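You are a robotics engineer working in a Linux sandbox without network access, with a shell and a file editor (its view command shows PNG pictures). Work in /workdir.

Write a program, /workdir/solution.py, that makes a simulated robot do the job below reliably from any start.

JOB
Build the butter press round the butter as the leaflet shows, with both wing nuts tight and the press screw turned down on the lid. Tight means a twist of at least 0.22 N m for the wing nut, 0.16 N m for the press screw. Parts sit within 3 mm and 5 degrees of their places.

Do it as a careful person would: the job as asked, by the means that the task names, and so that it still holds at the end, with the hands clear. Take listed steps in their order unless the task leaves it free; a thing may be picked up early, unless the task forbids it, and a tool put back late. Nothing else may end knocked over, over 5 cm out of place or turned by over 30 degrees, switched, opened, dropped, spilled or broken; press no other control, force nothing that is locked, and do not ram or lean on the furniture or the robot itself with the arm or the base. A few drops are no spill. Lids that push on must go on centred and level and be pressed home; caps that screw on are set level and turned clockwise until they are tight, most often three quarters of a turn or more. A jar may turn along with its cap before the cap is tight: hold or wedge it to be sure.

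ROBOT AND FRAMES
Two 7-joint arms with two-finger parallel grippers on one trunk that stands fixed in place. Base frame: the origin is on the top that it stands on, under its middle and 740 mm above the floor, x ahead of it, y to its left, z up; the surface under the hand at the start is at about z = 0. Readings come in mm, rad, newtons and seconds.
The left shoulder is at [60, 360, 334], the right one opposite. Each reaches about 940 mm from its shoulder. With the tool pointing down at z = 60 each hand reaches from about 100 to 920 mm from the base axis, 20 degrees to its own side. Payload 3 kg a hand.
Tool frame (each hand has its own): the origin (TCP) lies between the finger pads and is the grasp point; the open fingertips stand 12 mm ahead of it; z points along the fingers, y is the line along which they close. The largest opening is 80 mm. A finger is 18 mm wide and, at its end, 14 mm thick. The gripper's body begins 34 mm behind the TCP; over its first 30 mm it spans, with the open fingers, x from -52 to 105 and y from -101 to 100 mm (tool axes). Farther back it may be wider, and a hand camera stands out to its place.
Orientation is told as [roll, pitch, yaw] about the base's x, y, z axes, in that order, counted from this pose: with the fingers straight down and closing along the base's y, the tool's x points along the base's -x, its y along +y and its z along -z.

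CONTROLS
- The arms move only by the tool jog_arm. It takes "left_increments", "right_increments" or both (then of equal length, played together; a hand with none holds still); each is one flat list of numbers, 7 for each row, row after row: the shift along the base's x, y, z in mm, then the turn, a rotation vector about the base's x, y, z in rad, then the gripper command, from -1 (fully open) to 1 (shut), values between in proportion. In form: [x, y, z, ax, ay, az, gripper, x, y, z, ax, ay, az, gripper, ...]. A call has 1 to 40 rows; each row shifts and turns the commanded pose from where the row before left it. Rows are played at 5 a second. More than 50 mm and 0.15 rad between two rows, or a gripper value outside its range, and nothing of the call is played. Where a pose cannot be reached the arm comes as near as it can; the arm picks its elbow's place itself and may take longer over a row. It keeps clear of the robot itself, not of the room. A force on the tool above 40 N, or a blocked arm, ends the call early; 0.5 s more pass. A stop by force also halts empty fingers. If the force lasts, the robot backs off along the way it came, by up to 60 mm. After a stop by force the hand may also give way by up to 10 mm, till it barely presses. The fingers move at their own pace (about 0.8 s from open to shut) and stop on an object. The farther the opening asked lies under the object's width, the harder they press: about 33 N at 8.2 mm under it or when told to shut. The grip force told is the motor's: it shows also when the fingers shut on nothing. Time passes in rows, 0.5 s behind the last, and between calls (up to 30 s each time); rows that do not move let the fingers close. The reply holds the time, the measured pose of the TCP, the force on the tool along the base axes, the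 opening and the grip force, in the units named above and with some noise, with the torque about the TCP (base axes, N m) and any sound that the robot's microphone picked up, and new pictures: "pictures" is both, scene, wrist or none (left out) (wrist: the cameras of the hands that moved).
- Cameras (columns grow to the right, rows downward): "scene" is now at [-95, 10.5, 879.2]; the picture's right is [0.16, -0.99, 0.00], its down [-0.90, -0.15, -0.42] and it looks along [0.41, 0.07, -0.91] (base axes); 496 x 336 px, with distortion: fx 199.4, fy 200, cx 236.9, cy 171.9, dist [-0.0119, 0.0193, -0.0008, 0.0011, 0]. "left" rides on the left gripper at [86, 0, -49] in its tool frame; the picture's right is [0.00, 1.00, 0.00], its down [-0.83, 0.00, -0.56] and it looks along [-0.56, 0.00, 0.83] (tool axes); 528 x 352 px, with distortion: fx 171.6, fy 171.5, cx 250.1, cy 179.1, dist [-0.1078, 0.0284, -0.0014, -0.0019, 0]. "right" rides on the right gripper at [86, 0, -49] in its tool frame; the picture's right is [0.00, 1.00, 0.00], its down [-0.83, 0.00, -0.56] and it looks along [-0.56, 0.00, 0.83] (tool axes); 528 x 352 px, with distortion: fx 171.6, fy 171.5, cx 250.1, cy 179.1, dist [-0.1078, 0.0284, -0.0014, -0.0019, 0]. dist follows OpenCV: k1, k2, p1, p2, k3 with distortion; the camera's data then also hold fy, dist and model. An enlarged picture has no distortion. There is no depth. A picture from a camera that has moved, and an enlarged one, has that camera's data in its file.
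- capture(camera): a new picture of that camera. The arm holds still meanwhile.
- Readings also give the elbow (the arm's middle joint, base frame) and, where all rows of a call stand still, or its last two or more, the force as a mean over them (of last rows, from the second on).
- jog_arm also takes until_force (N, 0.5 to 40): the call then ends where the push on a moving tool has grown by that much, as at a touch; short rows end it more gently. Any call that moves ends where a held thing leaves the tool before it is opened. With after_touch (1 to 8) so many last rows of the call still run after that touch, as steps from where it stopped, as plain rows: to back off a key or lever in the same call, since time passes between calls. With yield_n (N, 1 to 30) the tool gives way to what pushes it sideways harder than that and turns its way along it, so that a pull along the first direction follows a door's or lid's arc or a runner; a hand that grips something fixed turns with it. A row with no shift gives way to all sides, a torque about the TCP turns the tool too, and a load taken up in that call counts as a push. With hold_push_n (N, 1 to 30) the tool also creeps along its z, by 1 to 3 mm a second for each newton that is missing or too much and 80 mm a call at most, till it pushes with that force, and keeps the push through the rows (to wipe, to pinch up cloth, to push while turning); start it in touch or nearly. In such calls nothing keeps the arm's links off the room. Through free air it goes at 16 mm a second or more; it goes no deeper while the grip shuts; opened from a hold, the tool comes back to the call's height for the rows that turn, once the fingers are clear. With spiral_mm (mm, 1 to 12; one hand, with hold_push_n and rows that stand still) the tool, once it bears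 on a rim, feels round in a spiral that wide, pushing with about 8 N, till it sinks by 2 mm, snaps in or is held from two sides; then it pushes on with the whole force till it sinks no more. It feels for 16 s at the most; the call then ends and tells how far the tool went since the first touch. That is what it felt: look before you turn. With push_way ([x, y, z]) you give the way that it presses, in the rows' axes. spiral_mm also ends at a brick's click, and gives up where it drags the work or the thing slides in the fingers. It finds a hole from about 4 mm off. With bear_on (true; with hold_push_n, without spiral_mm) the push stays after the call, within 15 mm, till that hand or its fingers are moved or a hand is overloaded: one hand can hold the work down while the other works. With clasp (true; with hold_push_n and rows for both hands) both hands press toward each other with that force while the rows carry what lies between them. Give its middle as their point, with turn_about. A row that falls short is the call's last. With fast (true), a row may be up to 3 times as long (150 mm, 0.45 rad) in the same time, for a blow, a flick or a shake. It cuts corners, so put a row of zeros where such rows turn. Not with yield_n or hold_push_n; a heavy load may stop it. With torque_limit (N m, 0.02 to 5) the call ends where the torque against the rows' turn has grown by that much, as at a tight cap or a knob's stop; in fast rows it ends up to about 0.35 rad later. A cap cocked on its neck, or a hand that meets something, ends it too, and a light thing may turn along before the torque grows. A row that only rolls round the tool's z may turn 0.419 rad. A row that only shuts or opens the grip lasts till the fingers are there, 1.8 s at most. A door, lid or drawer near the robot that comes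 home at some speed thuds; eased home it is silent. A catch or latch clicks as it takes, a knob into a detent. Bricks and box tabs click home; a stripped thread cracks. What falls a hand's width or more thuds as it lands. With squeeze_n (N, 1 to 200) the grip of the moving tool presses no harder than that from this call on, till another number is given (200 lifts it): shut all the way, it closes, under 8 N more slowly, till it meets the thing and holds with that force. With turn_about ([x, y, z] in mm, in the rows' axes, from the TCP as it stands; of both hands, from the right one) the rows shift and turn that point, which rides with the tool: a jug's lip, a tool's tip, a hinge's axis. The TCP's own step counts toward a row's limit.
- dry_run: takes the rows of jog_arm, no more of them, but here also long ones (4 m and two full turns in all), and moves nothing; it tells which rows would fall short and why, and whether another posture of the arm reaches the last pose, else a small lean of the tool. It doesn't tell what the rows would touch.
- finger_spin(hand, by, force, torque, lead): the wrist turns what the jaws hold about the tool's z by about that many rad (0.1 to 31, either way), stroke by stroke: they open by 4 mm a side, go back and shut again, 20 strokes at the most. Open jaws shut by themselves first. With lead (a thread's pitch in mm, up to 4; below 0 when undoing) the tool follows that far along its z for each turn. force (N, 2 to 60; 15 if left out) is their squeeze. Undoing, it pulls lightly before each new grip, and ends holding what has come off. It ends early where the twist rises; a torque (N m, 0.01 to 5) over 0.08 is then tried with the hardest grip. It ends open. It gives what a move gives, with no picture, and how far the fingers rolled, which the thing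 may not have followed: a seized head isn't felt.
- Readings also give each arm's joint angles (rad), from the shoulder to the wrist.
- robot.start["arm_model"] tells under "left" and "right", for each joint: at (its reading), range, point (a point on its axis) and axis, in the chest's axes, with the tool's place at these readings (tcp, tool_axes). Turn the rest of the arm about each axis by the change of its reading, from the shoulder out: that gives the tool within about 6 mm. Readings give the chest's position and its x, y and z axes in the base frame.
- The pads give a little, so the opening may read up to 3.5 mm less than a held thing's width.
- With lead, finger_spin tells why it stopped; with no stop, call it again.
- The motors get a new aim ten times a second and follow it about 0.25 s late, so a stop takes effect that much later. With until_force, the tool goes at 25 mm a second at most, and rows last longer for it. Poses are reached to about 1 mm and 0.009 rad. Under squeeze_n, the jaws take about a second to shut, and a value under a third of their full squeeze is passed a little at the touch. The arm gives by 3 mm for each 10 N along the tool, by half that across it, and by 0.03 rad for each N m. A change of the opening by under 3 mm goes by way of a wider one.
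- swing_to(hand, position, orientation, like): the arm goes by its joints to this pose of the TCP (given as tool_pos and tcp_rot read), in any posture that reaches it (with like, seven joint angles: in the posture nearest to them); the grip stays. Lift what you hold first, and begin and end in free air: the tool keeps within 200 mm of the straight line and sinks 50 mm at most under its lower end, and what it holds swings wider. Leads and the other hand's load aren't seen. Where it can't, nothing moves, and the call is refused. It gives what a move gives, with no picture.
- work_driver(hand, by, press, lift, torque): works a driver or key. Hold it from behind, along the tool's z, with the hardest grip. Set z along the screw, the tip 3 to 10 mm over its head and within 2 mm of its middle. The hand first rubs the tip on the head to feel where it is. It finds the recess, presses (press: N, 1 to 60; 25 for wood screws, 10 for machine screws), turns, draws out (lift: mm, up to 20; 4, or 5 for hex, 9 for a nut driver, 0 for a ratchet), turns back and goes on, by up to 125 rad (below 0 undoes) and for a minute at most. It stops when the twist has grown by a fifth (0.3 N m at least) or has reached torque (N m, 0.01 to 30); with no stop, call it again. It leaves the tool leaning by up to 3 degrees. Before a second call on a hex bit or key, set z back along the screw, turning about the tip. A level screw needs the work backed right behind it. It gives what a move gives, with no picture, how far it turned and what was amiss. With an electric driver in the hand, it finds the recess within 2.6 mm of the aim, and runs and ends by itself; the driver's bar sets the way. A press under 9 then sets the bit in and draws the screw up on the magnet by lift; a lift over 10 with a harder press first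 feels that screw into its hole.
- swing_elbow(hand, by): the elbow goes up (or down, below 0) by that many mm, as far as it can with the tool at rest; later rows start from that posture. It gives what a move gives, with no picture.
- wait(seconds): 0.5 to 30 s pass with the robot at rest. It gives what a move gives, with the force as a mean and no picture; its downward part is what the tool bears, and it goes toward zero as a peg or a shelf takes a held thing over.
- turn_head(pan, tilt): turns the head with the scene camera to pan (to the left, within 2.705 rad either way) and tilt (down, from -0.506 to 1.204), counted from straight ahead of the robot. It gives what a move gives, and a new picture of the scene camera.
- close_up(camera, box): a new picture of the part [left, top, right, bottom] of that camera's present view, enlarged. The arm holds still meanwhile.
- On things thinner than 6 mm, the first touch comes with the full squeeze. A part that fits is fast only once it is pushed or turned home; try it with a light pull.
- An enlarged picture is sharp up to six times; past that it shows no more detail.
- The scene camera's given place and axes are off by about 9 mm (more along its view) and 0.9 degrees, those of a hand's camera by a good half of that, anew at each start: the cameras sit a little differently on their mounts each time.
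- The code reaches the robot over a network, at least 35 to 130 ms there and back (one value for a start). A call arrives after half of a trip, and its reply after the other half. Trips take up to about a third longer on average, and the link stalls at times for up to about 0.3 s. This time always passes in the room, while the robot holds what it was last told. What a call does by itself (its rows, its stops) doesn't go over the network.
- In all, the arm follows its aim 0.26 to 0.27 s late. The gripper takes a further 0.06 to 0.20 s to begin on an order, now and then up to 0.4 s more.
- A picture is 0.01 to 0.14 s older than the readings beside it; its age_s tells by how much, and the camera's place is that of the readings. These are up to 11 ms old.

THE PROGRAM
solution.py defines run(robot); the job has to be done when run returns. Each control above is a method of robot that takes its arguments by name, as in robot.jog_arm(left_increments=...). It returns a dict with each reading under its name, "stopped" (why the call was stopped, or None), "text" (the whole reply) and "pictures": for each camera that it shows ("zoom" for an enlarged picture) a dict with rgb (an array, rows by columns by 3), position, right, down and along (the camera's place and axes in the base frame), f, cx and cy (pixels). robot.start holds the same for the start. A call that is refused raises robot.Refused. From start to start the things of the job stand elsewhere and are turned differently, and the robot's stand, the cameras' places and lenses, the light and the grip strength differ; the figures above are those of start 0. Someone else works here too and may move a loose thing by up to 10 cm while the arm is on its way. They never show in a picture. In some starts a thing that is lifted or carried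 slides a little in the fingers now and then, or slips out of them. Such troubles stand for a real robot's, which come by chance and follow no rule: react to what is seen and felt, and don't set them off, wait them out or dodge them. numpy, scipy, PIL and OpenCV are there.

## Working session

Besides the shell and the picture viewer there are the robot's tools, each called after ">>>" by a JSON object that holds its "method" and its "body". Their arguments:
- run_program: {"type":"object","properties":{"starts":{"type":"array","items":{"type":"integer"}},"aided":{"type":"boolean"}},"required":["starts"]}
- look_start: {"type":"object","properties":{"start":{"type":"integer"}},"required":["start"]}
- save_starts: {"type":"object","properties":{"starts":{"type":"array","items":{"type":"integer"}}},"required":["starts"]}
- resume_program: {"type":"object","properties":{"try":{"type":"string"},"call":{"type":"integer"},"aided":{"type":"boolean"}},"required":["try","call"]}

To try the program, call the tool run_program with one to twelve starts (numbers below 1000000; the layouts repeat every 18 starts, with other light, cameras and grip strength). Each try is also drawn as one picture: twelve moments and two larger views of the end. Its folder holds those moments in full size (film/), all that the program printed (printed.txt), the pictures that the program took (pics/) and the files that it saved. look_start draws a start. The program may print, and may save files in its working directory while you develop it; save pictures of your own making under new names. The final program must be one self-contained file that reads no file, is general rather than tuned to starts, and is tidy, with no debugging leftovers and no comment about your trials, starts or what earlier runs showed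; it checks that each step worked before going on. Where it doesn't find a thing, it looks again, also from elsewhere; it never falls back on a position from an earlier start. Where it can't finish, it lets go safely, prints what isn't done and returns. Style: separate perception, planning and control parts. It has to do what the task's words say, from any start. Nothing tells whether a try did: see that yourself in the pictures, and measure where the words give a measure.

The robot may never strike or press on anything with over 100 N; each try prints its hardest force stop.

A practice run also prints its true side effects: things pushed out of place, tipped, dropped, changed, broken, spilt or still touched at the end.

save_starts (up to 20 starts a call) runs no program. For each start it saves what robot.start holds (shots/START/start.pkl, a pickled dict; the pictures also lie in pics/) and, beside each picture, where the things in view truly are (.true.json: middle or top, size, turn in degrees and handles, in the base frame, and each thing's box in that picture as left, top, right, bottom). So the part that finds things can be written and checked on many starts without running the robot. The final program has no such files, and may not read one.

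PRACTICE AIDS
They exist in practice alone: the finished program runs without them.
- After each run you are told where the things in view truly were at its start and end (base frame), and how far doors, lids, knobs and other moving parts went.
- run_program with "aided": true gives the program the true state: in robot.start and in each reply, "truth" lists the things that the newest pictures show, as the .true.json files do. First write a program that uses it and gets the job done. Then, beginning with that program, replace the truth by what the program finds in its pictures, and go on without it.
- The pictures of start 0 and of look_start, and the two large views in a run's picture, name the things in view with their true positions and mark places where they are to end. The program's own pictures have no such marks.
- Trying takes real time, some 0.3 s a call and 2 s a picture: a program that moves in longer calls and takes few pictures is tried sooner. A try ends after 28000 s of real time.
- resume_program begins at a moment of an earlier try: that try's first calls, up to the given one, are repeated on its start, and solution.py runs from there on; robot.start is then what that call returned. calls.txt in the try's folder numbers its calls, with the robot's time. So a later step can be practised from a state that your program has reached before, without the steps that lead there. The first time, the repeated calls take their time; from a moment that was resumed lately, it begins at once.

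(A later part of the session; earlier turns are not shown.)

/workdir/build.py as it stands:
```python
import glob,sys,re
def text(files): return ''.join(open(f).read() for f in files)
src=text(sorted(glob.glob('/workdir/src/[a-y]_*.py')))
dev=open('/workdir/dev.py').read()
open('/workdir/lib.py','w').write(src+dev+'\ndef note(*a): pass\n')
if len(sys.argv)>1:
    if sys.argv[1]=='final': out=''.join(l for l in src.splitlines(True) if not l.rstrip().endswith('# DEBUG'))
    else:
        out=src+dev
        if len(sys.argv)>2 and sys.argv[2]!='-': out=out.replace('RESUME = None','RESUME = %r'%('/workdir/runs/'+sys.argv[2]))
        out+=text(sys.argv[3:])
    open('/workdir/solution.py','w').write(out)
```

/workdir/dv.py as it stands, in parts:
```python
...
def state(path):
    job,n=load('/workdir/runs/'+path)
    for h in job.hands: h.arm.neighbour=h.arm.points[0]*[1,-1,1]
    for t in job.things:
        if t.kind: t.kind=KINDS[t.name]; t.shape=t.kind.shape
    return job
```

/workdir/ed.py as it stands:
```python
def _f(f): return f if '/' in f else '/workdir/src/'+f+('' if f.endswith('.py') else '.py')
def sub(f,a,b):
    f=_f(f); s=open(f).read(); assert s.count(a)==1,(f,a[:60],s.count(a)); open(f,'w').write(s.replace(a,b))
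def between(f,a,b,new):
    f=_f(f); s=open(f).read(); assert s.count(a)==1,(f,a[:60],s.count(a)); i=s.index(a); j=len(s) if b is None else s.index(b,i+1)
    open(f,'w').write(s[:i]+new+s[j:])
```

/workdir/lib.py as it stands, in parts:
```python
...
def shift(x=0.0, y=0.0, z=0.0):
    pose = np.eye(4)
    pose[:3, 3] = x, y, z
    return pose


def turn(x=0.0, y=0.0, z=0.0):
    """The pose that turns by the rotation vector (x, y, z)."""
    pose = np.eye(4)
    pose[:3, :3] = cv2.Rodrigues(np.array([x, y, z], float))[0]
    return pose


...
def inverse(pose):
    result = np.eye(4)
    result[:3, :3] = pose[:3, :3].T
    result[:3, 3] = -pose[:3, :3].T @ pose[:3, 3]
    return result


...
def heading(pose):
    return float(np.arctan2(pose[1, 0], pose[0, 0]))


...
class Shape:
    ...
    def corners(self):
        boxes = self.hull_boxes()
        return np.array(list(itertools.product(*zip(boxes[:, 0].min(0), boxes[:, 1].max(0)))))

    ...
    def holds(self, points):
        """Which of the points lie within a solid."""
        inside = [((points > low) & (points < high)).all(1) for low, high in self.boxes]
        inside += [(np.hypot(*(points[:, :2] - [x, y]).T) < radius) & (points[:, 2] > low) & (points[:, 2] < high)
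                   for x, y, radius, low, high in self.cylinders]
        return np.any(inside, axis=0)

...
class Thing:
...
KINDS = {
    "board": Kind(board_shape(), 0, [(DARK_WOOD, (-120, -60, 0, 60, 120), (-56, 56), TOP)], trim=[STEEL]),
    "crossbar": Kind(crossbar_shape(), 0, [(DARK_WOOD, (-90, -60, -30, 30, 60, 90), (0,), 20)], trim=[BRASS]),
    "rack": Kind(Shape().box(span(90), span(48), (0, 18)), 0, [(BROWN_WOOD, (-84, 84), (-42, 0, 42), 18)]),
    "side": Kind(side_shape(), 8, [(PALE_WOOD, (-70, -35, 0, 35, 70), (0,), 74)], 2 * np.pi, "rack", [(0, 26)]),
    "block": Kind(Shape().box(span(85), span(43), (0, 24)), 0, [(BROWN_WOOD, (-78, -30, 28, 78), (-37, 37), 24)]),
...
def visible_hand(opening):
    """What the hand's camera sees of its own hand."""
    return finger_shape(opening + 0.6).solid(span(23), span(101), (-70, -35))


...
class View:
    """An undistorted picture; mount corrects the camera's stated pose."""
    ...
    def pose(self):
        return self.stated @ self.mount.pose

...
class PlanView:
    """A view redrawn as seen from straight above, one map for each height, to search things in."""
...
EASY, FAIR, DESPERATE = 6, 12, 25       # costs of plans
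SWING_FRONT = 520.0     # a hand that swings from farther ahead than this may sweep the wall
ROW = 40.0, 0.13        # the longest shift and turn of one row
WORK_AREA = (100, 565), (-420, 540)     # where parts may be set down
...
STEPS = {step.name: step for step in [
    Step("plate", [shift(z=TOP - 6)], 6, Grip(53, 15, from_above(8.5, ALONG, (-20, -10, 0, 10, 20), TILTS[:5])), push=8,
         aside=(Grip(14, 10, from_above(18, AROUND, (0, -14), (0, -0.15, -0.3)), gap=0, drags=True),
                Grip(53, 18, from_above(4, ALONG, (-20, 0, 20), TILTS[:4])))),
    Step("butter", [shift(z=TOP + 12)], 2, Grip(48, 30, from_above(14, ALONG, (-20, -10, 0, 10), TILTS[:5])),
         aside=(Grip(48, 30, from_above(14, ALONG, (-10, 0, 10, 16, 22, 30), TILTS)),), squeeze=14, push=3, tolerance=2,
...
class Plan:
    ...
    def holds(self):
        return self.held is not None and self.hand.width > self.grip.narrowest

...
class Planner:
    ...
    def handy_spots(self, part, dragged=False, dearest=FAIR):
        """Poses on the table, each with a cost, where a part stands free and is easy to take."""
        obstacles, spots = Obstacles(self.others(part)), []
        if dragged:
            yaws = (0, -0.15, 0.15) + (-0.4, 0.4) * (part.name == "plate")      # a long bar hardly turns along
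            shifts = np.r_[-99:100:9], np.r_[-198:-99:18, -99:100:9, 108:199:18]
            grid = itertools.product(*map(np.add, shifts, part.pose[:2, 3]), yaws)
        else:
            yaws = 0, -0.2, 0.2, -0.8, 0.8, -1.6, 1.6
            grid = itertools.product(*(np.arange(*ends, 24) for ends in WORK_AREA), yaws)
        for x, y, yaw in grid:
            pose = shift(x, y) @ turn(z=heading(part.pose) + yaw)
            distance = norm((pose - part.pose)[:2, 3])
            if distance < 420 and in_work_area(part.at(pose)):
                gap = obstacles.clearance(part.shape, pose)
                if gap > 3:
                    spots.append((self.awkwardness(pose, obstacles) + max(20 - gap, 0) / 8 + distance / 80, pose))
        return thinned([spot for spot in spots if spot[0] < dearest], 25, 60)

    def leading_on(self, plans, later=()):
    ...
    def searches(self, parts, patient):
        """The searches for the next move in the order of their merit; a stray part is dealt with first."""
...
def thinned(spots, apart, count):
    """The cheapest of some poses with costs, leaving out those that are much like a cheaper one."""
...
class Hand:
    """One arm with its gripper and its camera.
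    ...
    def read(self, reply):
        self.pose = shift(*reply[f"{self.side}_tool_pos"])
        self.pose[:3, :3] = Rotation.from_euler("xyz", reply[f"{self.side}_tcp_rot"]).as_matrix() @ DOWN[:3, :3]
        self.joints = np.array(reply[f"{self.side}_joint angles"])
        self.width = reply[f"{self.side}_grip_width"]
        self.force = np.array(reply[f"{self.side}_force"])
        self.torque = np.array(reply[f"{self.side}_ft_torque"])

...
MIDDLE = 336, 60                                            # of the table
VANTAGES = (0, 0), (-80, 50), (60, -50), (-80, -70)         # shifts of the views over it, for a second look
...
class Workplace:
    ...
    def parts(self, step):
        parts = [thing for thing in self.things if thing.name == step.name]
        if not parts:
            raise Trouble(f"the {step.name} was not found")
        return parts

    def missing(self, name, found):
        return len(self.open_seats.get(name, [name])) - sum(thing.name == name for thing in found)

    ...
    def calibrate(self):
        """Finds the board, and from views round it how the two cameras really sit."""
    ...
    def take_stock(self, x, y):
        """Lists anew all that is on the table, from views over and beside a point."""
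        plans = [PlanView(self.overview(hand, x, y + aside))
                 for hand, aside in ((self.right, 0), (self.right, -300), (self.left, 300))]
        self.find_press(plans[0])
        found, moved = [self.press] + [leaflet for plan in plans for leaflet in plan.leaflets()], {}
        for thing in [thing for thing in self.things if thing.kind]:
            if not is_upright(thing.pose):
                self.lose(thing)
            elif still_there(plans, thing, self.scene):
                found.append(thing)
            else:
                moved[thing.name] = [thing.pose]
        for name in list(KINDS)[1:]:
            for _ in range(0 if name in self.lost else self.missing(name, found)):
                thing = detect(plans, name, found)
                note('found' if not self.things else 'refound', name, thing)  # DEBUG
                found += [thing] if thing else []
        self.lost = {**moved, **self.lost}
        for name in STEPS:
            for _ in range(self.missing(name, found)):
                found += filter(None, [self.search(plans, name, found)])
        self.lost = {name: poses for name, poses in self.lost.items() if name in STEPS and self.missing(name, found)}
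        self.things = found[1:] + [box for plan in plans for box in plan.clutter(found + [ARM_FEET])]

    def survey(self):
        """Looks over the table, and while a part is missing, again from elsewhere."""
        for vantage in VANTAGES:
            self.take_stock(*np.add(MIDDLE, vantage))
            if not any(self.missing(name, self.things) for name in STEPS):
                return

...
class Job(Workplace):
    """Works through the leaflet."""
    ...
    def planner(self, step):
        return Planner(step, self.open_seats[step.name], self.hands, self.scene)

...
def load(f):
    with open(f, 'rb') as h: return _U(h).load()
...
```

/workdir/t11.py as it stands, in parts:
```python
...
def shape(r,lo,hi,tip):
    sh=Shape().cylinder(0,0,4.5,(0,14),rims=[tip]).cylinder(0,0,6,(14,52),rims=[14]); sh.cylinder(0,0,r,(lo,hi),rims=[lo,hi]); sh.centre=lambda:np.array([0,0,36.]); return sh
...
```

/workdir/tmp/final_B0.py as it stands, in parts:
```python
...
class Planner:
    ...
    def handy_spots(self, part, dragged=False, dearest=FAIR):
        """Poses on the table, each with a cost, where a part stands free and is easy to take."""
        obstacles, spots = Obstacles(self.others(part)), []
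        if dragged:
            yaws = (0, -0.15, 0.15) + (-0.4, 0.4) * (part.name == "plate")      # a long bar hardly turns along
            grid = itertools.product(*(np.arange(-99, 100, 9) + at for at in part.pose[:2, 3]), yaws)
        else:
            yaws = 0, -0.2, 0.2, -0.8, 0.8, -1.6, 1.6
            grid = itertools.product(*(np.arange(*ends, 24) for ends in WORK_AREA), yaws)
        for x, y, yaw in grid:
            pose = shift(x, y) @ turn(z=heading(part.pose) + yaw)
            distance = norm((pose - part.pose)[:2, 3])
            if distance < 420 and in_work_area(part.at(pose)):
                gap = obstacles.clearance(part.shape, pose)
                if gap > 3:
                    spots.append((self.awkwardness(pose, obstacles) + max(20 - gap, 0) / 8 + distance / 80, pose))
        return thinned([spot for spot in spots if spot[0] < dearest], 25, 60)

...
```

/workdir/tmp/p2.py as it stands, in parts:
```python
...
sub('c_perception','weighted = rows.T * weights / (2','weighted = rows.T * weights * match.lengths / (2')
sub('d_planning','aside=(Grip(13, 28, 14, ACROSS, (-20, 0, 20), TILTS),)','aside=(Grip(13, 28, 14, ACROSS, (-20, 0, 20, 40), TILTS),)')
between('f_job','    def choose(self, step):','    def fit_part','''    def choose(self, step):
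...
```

```bash
cd /workdir && cat > m12.py <<'EOF'
# replay a try's own pictures through calibrate + survey
import sys,glob,json,pickle,numpy as np
from PIL import Image
import lib
from lib import *
np.set_printoptions(precision=1,suppress=True,linewidth=200)
run,st=sys.argv[1],sys.argv[2]
class R:
    start=pickle.load(open(f'shots/{st}/start.pkl','rb'))
files=iter(sorted(glob.glob(f'runs/{run}/pics/*_zoom.png')))
def look(self,points):
    f=next(files); pic=json.load(open(f[:-3]+'json')); pic['rgb']=np.array(Image.open(f).convert('RGB'))
    v=View(pic,self.mount); self.pose=self.aim=v.stated@inverse(self.camera); v.fingers=[Thing('fingers',visible_hand(80),self.pose)]; print('  pic',f[-12:],self.side); return v
Hand.look=look
for n in 'swing','go','set_opening','retire': setattr(Hand,n,lambda *a,**k:True)
job=Job(R); job.calibrate(); job.survey()
for t in [job.press]+job.things: print(t.name,t.pose[:3,3],round(np.degrees(heading(t.pose))),np.ptp(t.shape.corners(),axis=0) if not t.kind else '')
for h in job.hands: h.aim=h.pose=h.front
bar=job.parts(STEPS['crossbar'])[0]; bar.pose=shift(458,172)@turn(z=np.radians(77))
job.things=[t for t in job.things if t.name not in('plate','butter')]
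step=STEPS['side']; P=job.planner(step)
for i,S in enumerate(P.searches(job.parts(step),True)):
    p=next(iter(S),None)
    print('search',i,p and (round(p.cost,1),p.hand.side,p.part.pose[:3,3],p.route.poses[0][:3,3]))
    if p: break
EOF
OMP_NUM_THREADS=2 timeout 400 ./py m12.py 054_start351 351
```

```text
  pic 009_zoom.png left
  pic 012_zoom.png left
  pic 015_zoom.png left
  pic 025_zoom.png right
  pic 028_zoom.png right
  pic 031_zoom.png right
  pic 035_zoom.png right
  pic 039_zoom.png right
  pic 047_zoom.png left
board [329.6  63.3  -0. ] 96 
leaflet [545.  58.   0.] 0 [ 60. 404. 300.]
leaflet [ 421. -516.    0.] 0 [ 60. 172. 300.]
leaflet [546.4 -10.    0. ] 1 [ 60. 256. 300.]
leaflet [543. 138.   0.] 0 [ 60. 284. 300.]
crossbar [477.3  -3.9  -0. ] 82 
side [481.7 409.5   8. ] -61 
side [435.9 384.8   8. ] -61 
block [ 476.8 -256.2    0. ] 102 
end [ 477.3 -256.1    8. ] -78 
end [ 464.4 -197.4    8. ] -78 
screw [ 489.1 -313.1    8. ] -78 
dish [256.7 477.2  -0. ] 68 
butter [256.2 477.6   4. ] 68 
lid [ 353.8 -286.1    0. ] 89 
plate [269.4 328.5   0. ] 60 
clamp [ 343.1 -195.    -0. ] 97 
clamp [181.2 -97.2  -0. ] 91 
nut [ 217.8 -233.6    0. ] 75 
nut [ 277.2 -276.9   -0. ] 78 
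clutter [433.7 356.6   0. ] 36 [ 22.5 135.6 100. ]
clutter [ 118. -568.    0.] 90 [ 64.  56. 100.]
clutter [ 230.2 -497.7    0. ] 14 [100.4  98.5 100. ]
clutter [ 300. -585.    0.] 90 [ 30.  32. 100.]
clutter [188. 651.   0.] 90 [ 94. 184. 100.]
clutter [420.5 377.7   0. ] 28 [ 12.9 190.7 100. ]
clutter [469.5 404.2   0. ] 28 [ 10.6 190.7 100. ]
search 0 None
search 1 None
search 2 None
search 3 None
search 4 None
search 5 None
search 6 None
search 7 (np.float64(8.8), 'left', array([435.9, 384.8,   8. ]), array([427.2, 412.5, 330. ]))
```

```bash
cd /workdir && sed -n '/^def detect/,/^def suspects/p' src/c_perception.py | head -70; sed -n '/^KINDS/,/^]/p' src/b_kit.py; sed -n '/^class Kind/,/^$/p' src/b_kit.py
```

```text
def detect(plans, name, scene, least=0.45):
    """A thing of this kind that is not in the scene yet, or None. Its holder is searched first."""
    kind = KINDS[name]
    holders = [thing for thing in scene if thing.name == kind.holder]
    sockets = [holder.pose @ turn(z=yaw) @ shift(*socket, kind.foot)
               for holder in holders for yaw in (0, np.pi) for socket in kind.sockets]
    for plan in plans:
        plan.claim([thing for thing in scene if thing not in holders])
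    for anywhere, least in (False, 0.3), (True, least):
        rated = []
        for plan in plans:
            for pose in plan.guesses(kind, 3) if anywhere else sockets:
                thing = Thing(name, kind.shape, pose, kind)
                rated.append((rate(plan, thing, scene), thing))
        rated = [(score, thing) for score, thing in rated if not overlaps(thing, scene)]
        score, thing = max(rated, key=lambda pair: pair[0], default=(0, None))
        note('detect', name, anywhere, sorted([r[0] for r in rated])[::-1][:4])  # DEBUG
        if score > least:
            return thing
    return None


def evidence(view, kind, scene, margin=0.5):
    """How much each pixel's colour speaks for a thing of this kind and against all that is known, from -1 to 1."""
    def tint(palette):
        return np.max([likeness((mean, (*spread[:2], 1.5 * spread[2]))) for mean, spread in palette], axis=0)

    likeness = functools.cache(view.likeness)
    own, rival = tint(kind.colours), likeness(MAT) + 0.08
    for thing in scene:
        rival = np.maximum(rival, view.cover([thing], margin) * (tint(thing.kind.colours) if thing.kind else own))
    return (own - rival) / (own + rival) * np.pad(1 - view.cover(view.fingers, 1)[1:-1, 1:-1], 1)


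class Silhouettes:
    """Searches views for the pose in which a thing covers most pixels of its colours, and fewest others."""

    def __init__(self, views, kind, scene):
        self.views, self.kind = views, kind
        self.maps = self.sharp = [evidence(view, kind, scene) for view in views]
        points, self.normals = kind.shape.skin(160)
        self.points = points - kind.shape.centre()

    def blur(self, width, point):
        self.maps = [cv2.GaussianBlur(image, (0, 0), width * view.focal / norm(view.eye - point))
                     for image, view in zip(self.sharp, self.views)]

    def scores(self, centres, turns):
        points = centres[:, None] + self.points @ turns.transpose(0, 2, 1)
        total = points[..., 2].min(1).clip(max=0) / 20      # it cannot sink into the table
        for view, image in zip(self.views, self.maps):
            facing = (np.einsum("nij,ni->nj", turns, unit(view.eye - centres)) @ self.normals.T).clip(min=0)
            total += 4 * (facing * sample(image, view.project(points))).mean(1) / len(self.views)
        return total

    def search(self, around, reach, count=600):
        """The best poses within reach of a point, by climbing from many random ones."""
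        random, size = np.random.default_rng(0), np.linalg.norm(self.points, axis=1).max()
        self.blur(size / 6, around)
        centres = around + random.uniform(-reach, reach, (20, count, 3))
        centres[..., 2] = np.abs(centres[..., 2])
        hull = sum(sample(image, view.project(centres)) for view, image in zip(self.views, self.maps))
        centres = centres[hull.argmax(0), np.arange(count)]
        turns = Rotation.random(count, random_state=0).as_matrix()
        for step in 0.4, 0.2, 0.1, 0.05, 0.025:
            self.blur(max(step * size / 4, 0.5), around)
            scores = self.scores(centres, turns)
            for _ in range(25):
                moves = random.normal(0, step, (len(scores), 6)) * (random.random((len(scores), 6)) < 0.5)
                trial = centres + moves[:, :3] * size / 2, Rotation.from_rotvec(moves[:, 3:]).as_matrix() @ turns
KINDS = {
    "board": Kind(board_shape(), 0, [(DARK_WOOD, (-120, -60, 0, 60, 120), (-56, 56), TOP)], trim=[STEEL]),
    "crossbar": Kind(crossbar_shape(), 0, [(DARK_WOOD, (-90, -60, -30, 30, 60, 90), (0,), 20)], trim=[BRASS]),
    "rack": Kind(Shape().box(span(90), span(48), (0, 18)), 0, [(BROWN_WOOD, (-84, 84), (-42, 0, 42), 18)]),
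    "side": Kind(side_shape(), 8, [(PALE_WOOD, (-70, -35, 0, 35, 70), (0,), 74)], 2 * np.pi, "rack", [(0, 26)]),
    "block": Kind(Shape().box(span(85), span(43), (0, 24)), 0, [(BROWN_WOOD, (-78, -30, 28, 78), (-37, 37), 24)]),
    "end": Kind(Shape().box(span(6.5), span(32), (0, 64), chamfer=2), 8,
                [(PALE_WOOD, (0,), (-24, -8, 8, 24), 64)], np.pi, "block", [(-60, 0), (0, 0)]),
    "screw": Kind(screw_shape(), 8, [(DARK_WOOD, (-11, 0, 11), (-11, 0, 11), 72)], 0, "block", [(57.5, 0)],
                  faintest=0.3, trim=[STEEL]),
    "dish": Kind(dish_shape(), 0, [(CHINA, (-58, 58), (-38, 0, 38), 7)]),
    "butter": Kind(butter_shape(), 4, [(YELLOW, (-38, 0, 38), (-17, 17), 40)], np.pi, "dish", [(0, 0)]),
    "lid": Kind(Shape().box(span(49), span(26.5), (0, 14), chamfer=2).cylinder(0, 0, 12, (14, 34), rims=[34]), 0,
                [(PALE_WOOD, (-40, 40), (-18, 18), 14), (DARK_WOOD, (-5, 5), (-5, 5), 34)]),
    "plate": Kind(plate_shape(), 0, [(AMBER_WOOD, (-40, 0, 40), (-18, 0, 18), 18)]),
    "clamp": Kind(clamp_shape(), 0, [(BRASS, (0,), (-40, -20, 0, 20, 40), 36)]),
    "nut": Kind(nut_shape(), 0, [(BRASS, (0,), (-6, 6), 13), (BRASS, (-17, 17), (0,), 22),
                                 (BRASS, (-11, 11), (0,), 17)]),
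}
LEAFLET_LEAN = 0.46
CLUTTER_HEIGHT = 100.0


def finger_shape(opening):
    shape = Shape()
    for sign in (-1, 1):
        for x, y, z in (9.5, (0, 14.5), (-8, 12)), (11, (7, 22), (-19, -8)), (13, (10, 27), (-34, -19)):
            shape.solid(span(x), sign * (opening / 2 + np.array(y)), z)
    return shape


HAND_BODY = (Shape().solid(span(22), span(101), (-50, -34)).solid(span(32), span(101), (-100, -50))
             .solid((-52, 0), span(15), (-76, -44))             # the plug
             .solid((0, 105), span(16), (-80, -34))             # the camera and its bracket
             .solid(span(50), span(50), (-290, -100))           # the wrist
             .solid(span(37), (-94, 0), (-160, -102)))          # and its handle
FOREARM = Shape().solid(span(52), (-55, 130), (-260, 52))
HAND_OUTLINE = [(105, 0, -50), (-52, 0, -60)] + [(x, y, -60) for x in span(28) for y in (-101, -55, 55, 101)]


def visible_hand(opening):
    """What the hand's camera sees of its own hand."""
    return finger_shape(opening + 0.6).solid(span(23), span(101), (-70, -35))


def hand_shape(opening):
    shape = finger_shape(opening)
    shape.boxes += HAND_BODY.boxes
    return shape
class Kind:
    """A sort of thing as it stands on the table."""
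    shape: Shape
    foot: float                 # height of its underside
    patches: list               # colour, x values, y values and height of spots on its upper faces
    period: float = np.pi       # the turn after which it looks the same; 0 if it is round
    holder: str = ""            # what it comes standing in
    sockets: tuple = ()         # and where in that
    faintest: float = 0.45      # the least that its edges agree with a close view of it
    trim: tuple = ()            # its other colours
```

```bash
cd /workdir && sed -n '/^def rate/,/^def detect/p' src/c_perception.py; cat > m13.py <<'EOF'
import sys,glob,json,pickle,numpy as np
from PIL import Image
import lib
from lib import *
run=sys.argv[1]
class R:
    start=pickle.load(open(f'shots/351/start.pkl','rb'))
files=iter(sorted(glob.glob(f'runs/{run}/pics/*_zoom.png')))
def cam(side):
    p=json.load(open(f'runs/{run}/pics/000_{side}.json')); return p
def look(self,points):
    f=next(files); pic=json.load(open(f[:-3]+'json')); pic['rgb']=np.array(Image.open(f).convert('RGB'))
    v=View(pic,self.mount); self.pose=self.aim=v.stated@inverse(self.camera); v.fingers=[Thing('fingers',visible_hand(80),self.pose)]; return v
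Hand.look=look
for n in 'swing','go','set_opening','retire': setattr(Hand,n,lambda *a,**k:True)
out=[]
def note(*a):
    if a[0]=='detect' and a[1] in('rack','block','dish') and a[2]: out.append(f'{a[1]} {np.round(a[3][:3],2)}')
lib.note=note
job=Job(R); job.calibrate(); job.take_stock(*MIDDLE)
print(run,*out,[ (t.pose[:2,3].round()) for t in job.things if t.name=='rack'],'clutter',[t.pose[:2,3].round().tolist() for t in job.things if t.name=='clutter' and abs(t.pose[1,3]-50)<480])
EOF
export OMP_NUM_THREADS=1; (for s in 351 350 352 353 354 355; do timeout 100 ./py m13.py 054_start$s; done) & (for s in 356 357 358 359 360 306; do timeout 100 ./py m13.py 054_start$s; done); wait
```

```text
def rate(plan, thing, scene, both_ways=True):
    """Fits the thing to a plan's view, and tells how surely it stands there."""
    shown = plan.view.shows(apply(thing.pose, thing.shape.points)).mean()
    if shown < 0.6 or plan.tint(thing) < 0.05:
        return 0.0
    return settle([plan.view], thing, scene, both_ways=both_ways) * plan.tint(thing) ** 0.3 * shown


def still_there(plans, thing, scene):
    others = [other for other in scene if other is not thing and other.kind]
    trials = [(plan, thing.at(thing.pose)) for plan in plans]
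    score, trial = max(((rate(plan, trial, others, False), trial) for plan, trial in trials), key=lambda pair: pair[0])
    if score < .6: note('  still', score, trial)  # DEBUG
    if score > 0.5:
        thing.pose = trial.pose
    return score > 0.5


def detect(plans, name, scene, least=0.45):
054_start356 rack [0.76 0.49 0.46] block [0.72 0.53 0.49] dish [0.66 0.39 0.28] [array([426., 418.])] clutter []
054_start351 rack [0.4  0.4  0.31] block [0.72 0.58 0.53] dish [0.49 0.34 0.32] [] clutter [[434.0, 357.0], [421.0, 378.0], [469.0, 404.0]]
054_start357 rack [0.75 0.48 0.45] block [0.86 0.57 0.52] dish [0.76 0.4  0.24] [array([426., 378.])] clutter [[568.0, -129.0]]
054_start350 rack [0.63 0.39 0.37] block [0.84 0.56 0.45] dish [0.69 0.39 0.38] [array([463., 346.])] clutter [[565.0, 266.0]]
054_start358 rack [0.79 0.53 0.49] block [0.71 0.5  0.46] dish [0.79 0.34 0.34] [array([413., 317.])] clutter []
054_start352 rack [0.76 0.45 0.43] block [0.85 0.57 0.45] dish [0.66 0.44 0.37] [array([450., 358.])] clutter []
054_start359 rack [0.74 0.46 0.4 ] block [0.77 0.46 0.44] dish [0.57 0.4  0.34] [array([418., 344.])] clutter [[562.0, 267.0]]
054_start353 rack [0.72 0.45 0.41] block [0.77 0.55 0.52] dish [0.65 0.34 0.32] [array([453., 378.])] clutter [[566.0, 273.0]]
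054_start360 rack [0.74 0.64 0.46] block [0.74 0.48 0.45] dish [0.66 0.38 0.34] [array([435., 321.])] clutter []
054_start354 rack [0.72 0.56 0.44] block [0.78 0.53 0.34] dish [0.72 0.31 0.31] [array([438., 329.])] clutter []
054_start306 rack [0.69 0.61 0.46] block [0.68 0.44 0.44] dish [0.74 0.41 0.37] [array([434., 321.])] clutter []
054_start355 rack [0.81 0.48 0.45] block [0.83 0.57 0.54] dish [0.7  0.47 0.43] [array([457., 393.])] clutter []
```

```bash
cd /workdir && sed -n '/^def overlaps/,/^def /p' src/c_perception.py; cat > tmp/e.py <<'EOF'
from ed import *
sub('c_perception','''    """A thing of this kind that is not in the scene yet, or None. Its holder is searched first."""
    kind = KINDS[name]
    holders = [thing for thing in scene if thing.name == kind.holder]
    sockets = [holder.pose @ turn(z=yaw) @ shift(*socket, kind.foot)
               for holder in holders for yaw in (0, np.pi) for socket in kind.sockets]
''','''    """A thing of this kind that is not in the scene yet, or None.

    A part is first sought in its holder, and a holder under its parts.
    """
    kind = KINDS[name]
    holders = [thing for thing in scene if thing.name == kind.holder]
    parts = [thing for thing in scene if thing.kind and thing.kind.holder == name]
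    hints = [holder.pose @ socket for holder in holders for socket in kind.socket_poses()]
    hints += [part.pose @ inverse(socket) for part in parts for socket in part.kind.socket_poses()]
''')
sub('c_perception','if anywhere else sockets:','if anywhere else hints:')
sub('b_kit','''    trim: tuple = ()            # its other colours
''','''    trim: tuple = ()            # its other colours

    def socket_poses(self):
        return [turn(z=yaw) @ shift(*socket, self.foot) for yaw in (0, np.pi) for socket in self.sockets]
''')
sub('b_kit','LEAFLET_LEAN = 0.46\n','HOLDERS = {name: kind.holder for name, kind in KINDS.items() if kind.holder}\nLEAFLET_LEAN = 0.46\n')
sub('f_job','for name in list(KINDS)[1:]:','for name in [*KINDS, *HOLDERS.values()][1:]:')
sub('f_job','''        """Looks over the table, and while a part is missing, again from elsewhere."""
        for vantage in VANTAGES:
            self.take_stock(*np.add(MIDDLE, vantage))
            if not any(self.missing(name, self.things) for name in STEPS):
''','''        """Looks over the table, and while a part or its holder is missing, again from elsewhere."""
        wanted = [*STEPS] + [holder for name, holder in HOLDERS.items() if self.open_seats[name]]
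        for vantage in VANTAGES:
            self.take_stock(*np.add(MIDDLE, vantage))
            if not any(self.missing(name, self.things) for name in wanted):
''')
sub('d_planning','''        return thinned([spot for spot in spots if spot[0] < dearest], 25, 60)
''','''        spots = thinned([spot for spot in spots if spot[0] < dearest], 25, 60)
        return [(cost + FAIR * (dragged and abs((pose - part.pose)[1, 3]) > LONG_DRAG), pose) for cost, pose in spots]
''')
sub('d_planning','ROW = 40.0, 0.13 ','LONG_DRAG = 100.0       # a part that is dragged farther sideways strays much, so that is a last resort\nROW = 40.0, 0.13 ')
EOF
PYTHONPATH=. python tmp/e.py && python build.py && sed -i "s/ and a\[2\]: out.append(f'{a\[1\]}/ and a[3]: out.append(f'{a[1]}{\"\" if a[2] else \"-hint\"}/" m13.py && export OMP_NUM_THREADS=1 && (timeout 200 ./py m12.py 054_start351 351 | grep -v "pic\|leaflet\|clamp\|nut"; timeout 100 ./py m13.py 054_start351) & (cd /workdir; sleep 3; OMP_NUM_THREADS=1 timeout 300 ./py m11.py | tail -18); wait
```

```text
def overlaps(thing, scene):
    """Whether the thing's middle lies within another part of the kit, other than its holder."""
    for other in scene:
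        if other.kind and other.name != thing.kind.holder:
            middle, corners = apply(inverse(other.pose), thing.centre()), other.shape.corners()
            if (middle > corners.min(0) - 3).all() and (middle < corners.max(0) + 3).all():
                return True
    return False


def rate(plan, thing, scene, both_ways=True):
board [329.6  63.3  -0. ] 96 
crossbar [477.3  -3.9  -0. ] 82 
side [481.7 409.5   8. ] -61 
side [435.9 384.8   8. ] -61 
block [ 476.8 -256.2    0. ] 102 
end [ 477.3 -256.1    8. ] -78 
end [ 464.4 -197.4    8. ] -78 
screw [ 489.1 -313.1    8. ] -78 
dish [256.7 477.2  -0. ] 68 
butter [256.2 477.6   4. ] 68 
lid [ 353.8 -286.1    0. ] 89 
plate [269.4 328.5   0. ] 60 
rack [457.7 396.3  -0. ] -62 
clutter [ 118. -568.    0.] 90 [ 64.  56. 100.]
clutter [ 230.2 -497.7    0. ] 14 [100.4  98.5 100. ]
clutter [ 300. -585.    0.] 90 [ 30.  32. 100.]
clutter [188. 651.   0.] 90 [ 94. 184. 100.]
search 0 (np.float64(-0.7), 'left', array([481.7, 409.5,   8. ]), array([481.7, 409.5, 330. ]))
054_start351 rack [0.4  0.4  0.31] block [0.72 0.58 0.53] dish [0.49 0.34 0.32] rack-hint [0.74 0.74 0.01] [array([458., 396.])] clutter []
0 ('left', 'drag', np.float64(3.5), array([-18., -63.]), False, 18)
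1 ('left', 'drag', np.float64(0.2), array([-45.,  18.]), False, 30)
2 stays
3 ('left', 'drag', np.float64(0.3), array([-54.,   9.]), False, 28)
4 ('right', 'carry', np.float64(12.4), array([-153.,  220.]), False, 23)
5 ('left', 'drag', np.float64(3.0), array([-9., 45.]), False, 13)
6 ('left', 'drag', np.float64(18.9), array([ 27., 198.]), False, 6)
7 ('left', 'drag', np.float64(22.3), array([-18., 108.]), False, 5)
8 ('right', 'carry', np.float64(12.4), array([-328.,   86.]), False, 30)
9 ('right', 'drag', np.float64(19.9), array([-18., 180.]), False, 4)
10 ('left', 'drag', np.float64(0.3), array([-27.,   9.]), False, 30)
11 ('left', 'drag', np.float64(1.5), array([-18.,  36.]), False, 12)
12 stays
13 ('left', 'drag', np.float64(3.0), array([-36.,  -9.]), False, 21)
14 ('right', 'drag', np.float64(14.9), array([-54., 198.]), False, 13)
15 stays
16 ('left', 'drag', np.float64(6.0), array([-18.,  72.]), False, 7)
17 ('left', 'carry', np.float64(5.9), array([-198., -218.]), False, 25)
```

```bash
cd /workdir && cat > tmp/e.py <<'EOF'
from ed import *
sub('d_planning','''        spots = thinned([spot for spot in spots if spot[0] < dearest], 25, 60)
        return [(cost + FAIR * (dragged and abs((pose - part.pose)[1, 3]) > LONG_DRAG), pose) for cost, pose in spots]
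''','''        return thinned([spot for spot in spots if spot[0] < dearest], 25, 60)
''')
sub('d_planning','LONG_DRAG = 100.0       # a part that is dragged farther sideways strays much, so that is a last resort\n','')
sub('d_planning','''            shifts = np.r_[-99:100:9], np.r_[-198:-99:18, -99:100:9, 108:199:18]
            grid = itertools.product(*map(np.add, shifts, part.pose[:2, 3]), yaws)
''','''            grid = itertools.product(*(np.arange(-99, 100, 9) + at for at in part.pose[:2, 3]), yaws)
''')
sub('c_perception','''other than its holder."""''','''other than its holder or what it holds."""''')
sub('c_perception','if other.kind and other.name != thing.kind.holder:','if other.kind and other.name != thing.kind.holder and other.kind.holder != thing.name:')
EOF
PYTHONPATH=. python tmp/e.py && python build.py && cat > m14.py <<'EOF'
# holders by hints only: their open search is made to fail
import sys
src=open('m13.py').read().replace("job=Job(R); job.calibrate();","""job=Job(R); job.calibrate()
g=PlanView.guesses; PlanView.guesses=lambda self,kind,n: [] if any(kind is KINDS[h] for h in HOLDERS.values()) else g(self,kind,n)
""").replace(" job.take_stock(*MIDDLE)","job.take_stock(*MIDDLE)")+"\nprint('   missing',[n for n in list(KINDS)[1:] if job.missing(n,job.things)])"
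exec(src)
EOF
export OMP_NUM_THREADS=1; (timeout 300 ./py m11.py | tail -18 | sed 's/np.float64//; s/array//' ; ./py - <<'EOF'
from mc import *
job=state('051_start335/state317.pkl'); bar=job.parts(STEPS['crossbar'])[0]; bar.pose=shift(477.5,52.7)@turn(z=np.radians(84.1))
for i,S in enumerate(job.planner(STEPS['crossbar']).searches([bar],True)):
    p=next(iter(S),None)
    if p: print('335:',i,p.bent,p.goal[:2,3]); break
EOF
) > tmp/o1.txt 2>&1 & (for s in 351 350 355 359; do timeout 100 ./py m14.py 054_start$s; done;  for s in 352 358; do timeout 100 ./py m13.py 054_start$s; done) 2>&1 | tail -14; wait; cat tmp/o1.txt
```

```text
054_start351 rack-hint [0.74 0.74 0.01] block-hint [0.81 0.81 0.27] dish-hint [0.58 0.58 0.  ] [array([458., 396.])] clutter []
   missing []
054_start350 rack-hint [0.75 0.75 0.4 ] block-hint [0.84 0.84 0.42] dish-hint [0.69 0.69 0.  ] [array([463., 346.])] clutter [[565.0, 266.0]]
   missing ['screw']
054_start355 rack-hint [0.85 0.85 0.17] block-hint [0.88 0.88 0.39] dish-hint [0.64 0.64 0.  ] [array([457., 393.])] clutter []
   missing []
054_start359 rack-hint [0.8  0.8  0.46] block-hint [0.79 0.79 0.65] dish-hint [0.52 0.52 0.  ] [array([418., 344.])] clutter [[562.0, 267.0]]
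   missing []
054_start352 rack [0.76 0.45 0.43] block [0.85 0.57 0.45] dish [0.66 0.44 0.37] [array([450., 358.])] clutter []
054_start358 rack [0.79 0.53 0.49] block [0.71 0.5  0.46] dish [0.79 0.34 0.34] [array([413., 317.])] clutter []
0 ('left', 'drag', (3.5), ([-18., -63.]), False, 18)
1 ('left', 'drag', (0.2), ([-45.,  18.]), False, 30)
2 stays
3 ('left', 'drag', (0.3), ([-54.,   9.]), False, 28)
4 ('right', 'carry', (12.4), ([-153.,  220.]), False, 23)
5 ('left', 'drag', (3.0), ([-9., 45.]), False, 13)
6 ('left', 'drag', (0.3), ([-36., -27.]), False, 20)
7 ('left', 'drag', (12.2), ([-18.,  99.]), False, 5)
8 ('right', 'carry', (12.4), ([-328.,   86.]), False, 30)
9 ('right', 'drag', (0.5), ([-27.,  36.]), False, 23)
10 ('left', 'drag', (0.3), ([-27.,   9.]), False, 30)
11 ('left', 'drag', (1.5), ([-18.,  36.]), False, 12)
12 stays
13 ('left', 'drag', (3.0), ([-36.,  -9.]), False, 21)
14 ('right', 'drag', (0.7), ([-36.,  36.]), False, 22)
15 stays
16 ('left', 'drag', (6.0), ([-18.,  72.]), False, 7)
17 ('left', 'carry', (5.9), ([-198., -218.]), False, 25)
335: 1 True [450. 143.]
```

```bash
cd /workdir && python build.py final && cp solution.py tmp/final_C.py && awk 'length>120{print FILENAME": "FNR}' solution.py; grep -n "note(\|DEBUG\|truth\|open(\|pickle" solution.py | head; ./py -c "import solution" && diff tmp/final_B.py tmp/final_C.py
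```

```text
286a287,289
>     def socket_poses(self):
>         return [turn(z=yaw) @ shift(*socket, self.foot) for yaw in (0, np.pi) for socket in self.sockets]
> 
410a414
> HOLDERS = {name: kind.holder for name, kind in KINDS.items() if kind.holder}
790c794
<     """Whether the thing's middle lies within another part of the kit, other than its holder."""
---
>     """Whether the thing's middle lies within another part of the kit, other than its holder or what it holds."""
792c796
<         if other.kind and other.name != thing.kind.holder:
---
>         if other.kind and other.name != thing.kind.holder and other.kind.holder != thing.name:
817c821,824
<     """A thing of this kind that is not in the scene yet, or None. Its holder is searched first."""
---
>     """A thing of this kind that is not in the scene yet, or None.
> 
>     A part is first sought in its holder, and a holder under its parts.
>     """
820,821c827,829
<     sockets = [holder.pose @ turn(z=yaw) @ shift(*socket, kind.foot)
<                for holder in holders for yaw in (0, np.pi) for socket in kind.sockets]
---
>     parts = [thing for thing in scene if thing.kind and thing.kind.holder == name]
>     hints = [holder.pose @ socket for holder in holders for socket in kind.socket_poses()]
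>     hints += [part.pose @ inverse(socket) for part in parts for socket in part.kind.socket_poses()]
827c835
<             for pose in plan.guesses(kind, 3) if anywhere else sockets:
---
>             for pose in plan.guesses(kind, 3) if anywhere else hints:
1572,1573c1580
<             shifts = np.r_[-99:100:9], np.r_[-198:-99:18, -99:100:9, 108:199:18]
<             grid = itertools.product(*map(np.add, shifts, part.pose[:2, 3]), yaws)
---
>             grid = itertools.product(*(np.arange(-99, 100, 9) + at for at in part.pose[:2, 3]), yaws)
2102c2109
<         for name in list(KINDS)[1:]:
---
>         for name in [*KINDS, *HOLDERS.values()][1:]:
2114c2121,2122
<         """Looks over the table, and while a part is missing, again from elsewhere."""
---
>         """Looks over the table, and while a part or its holder is missing, again from elsewhere."""
>         wanted = [*STEPS] + [holder for name, holder in HOLDERS.items() if self.open_seats[name]]
2117c2125
<             if not any(self.missing(name, self.things) for name in STEPS):
---
>             if not any(self.missing(name, self.things) for name in wanted):
```

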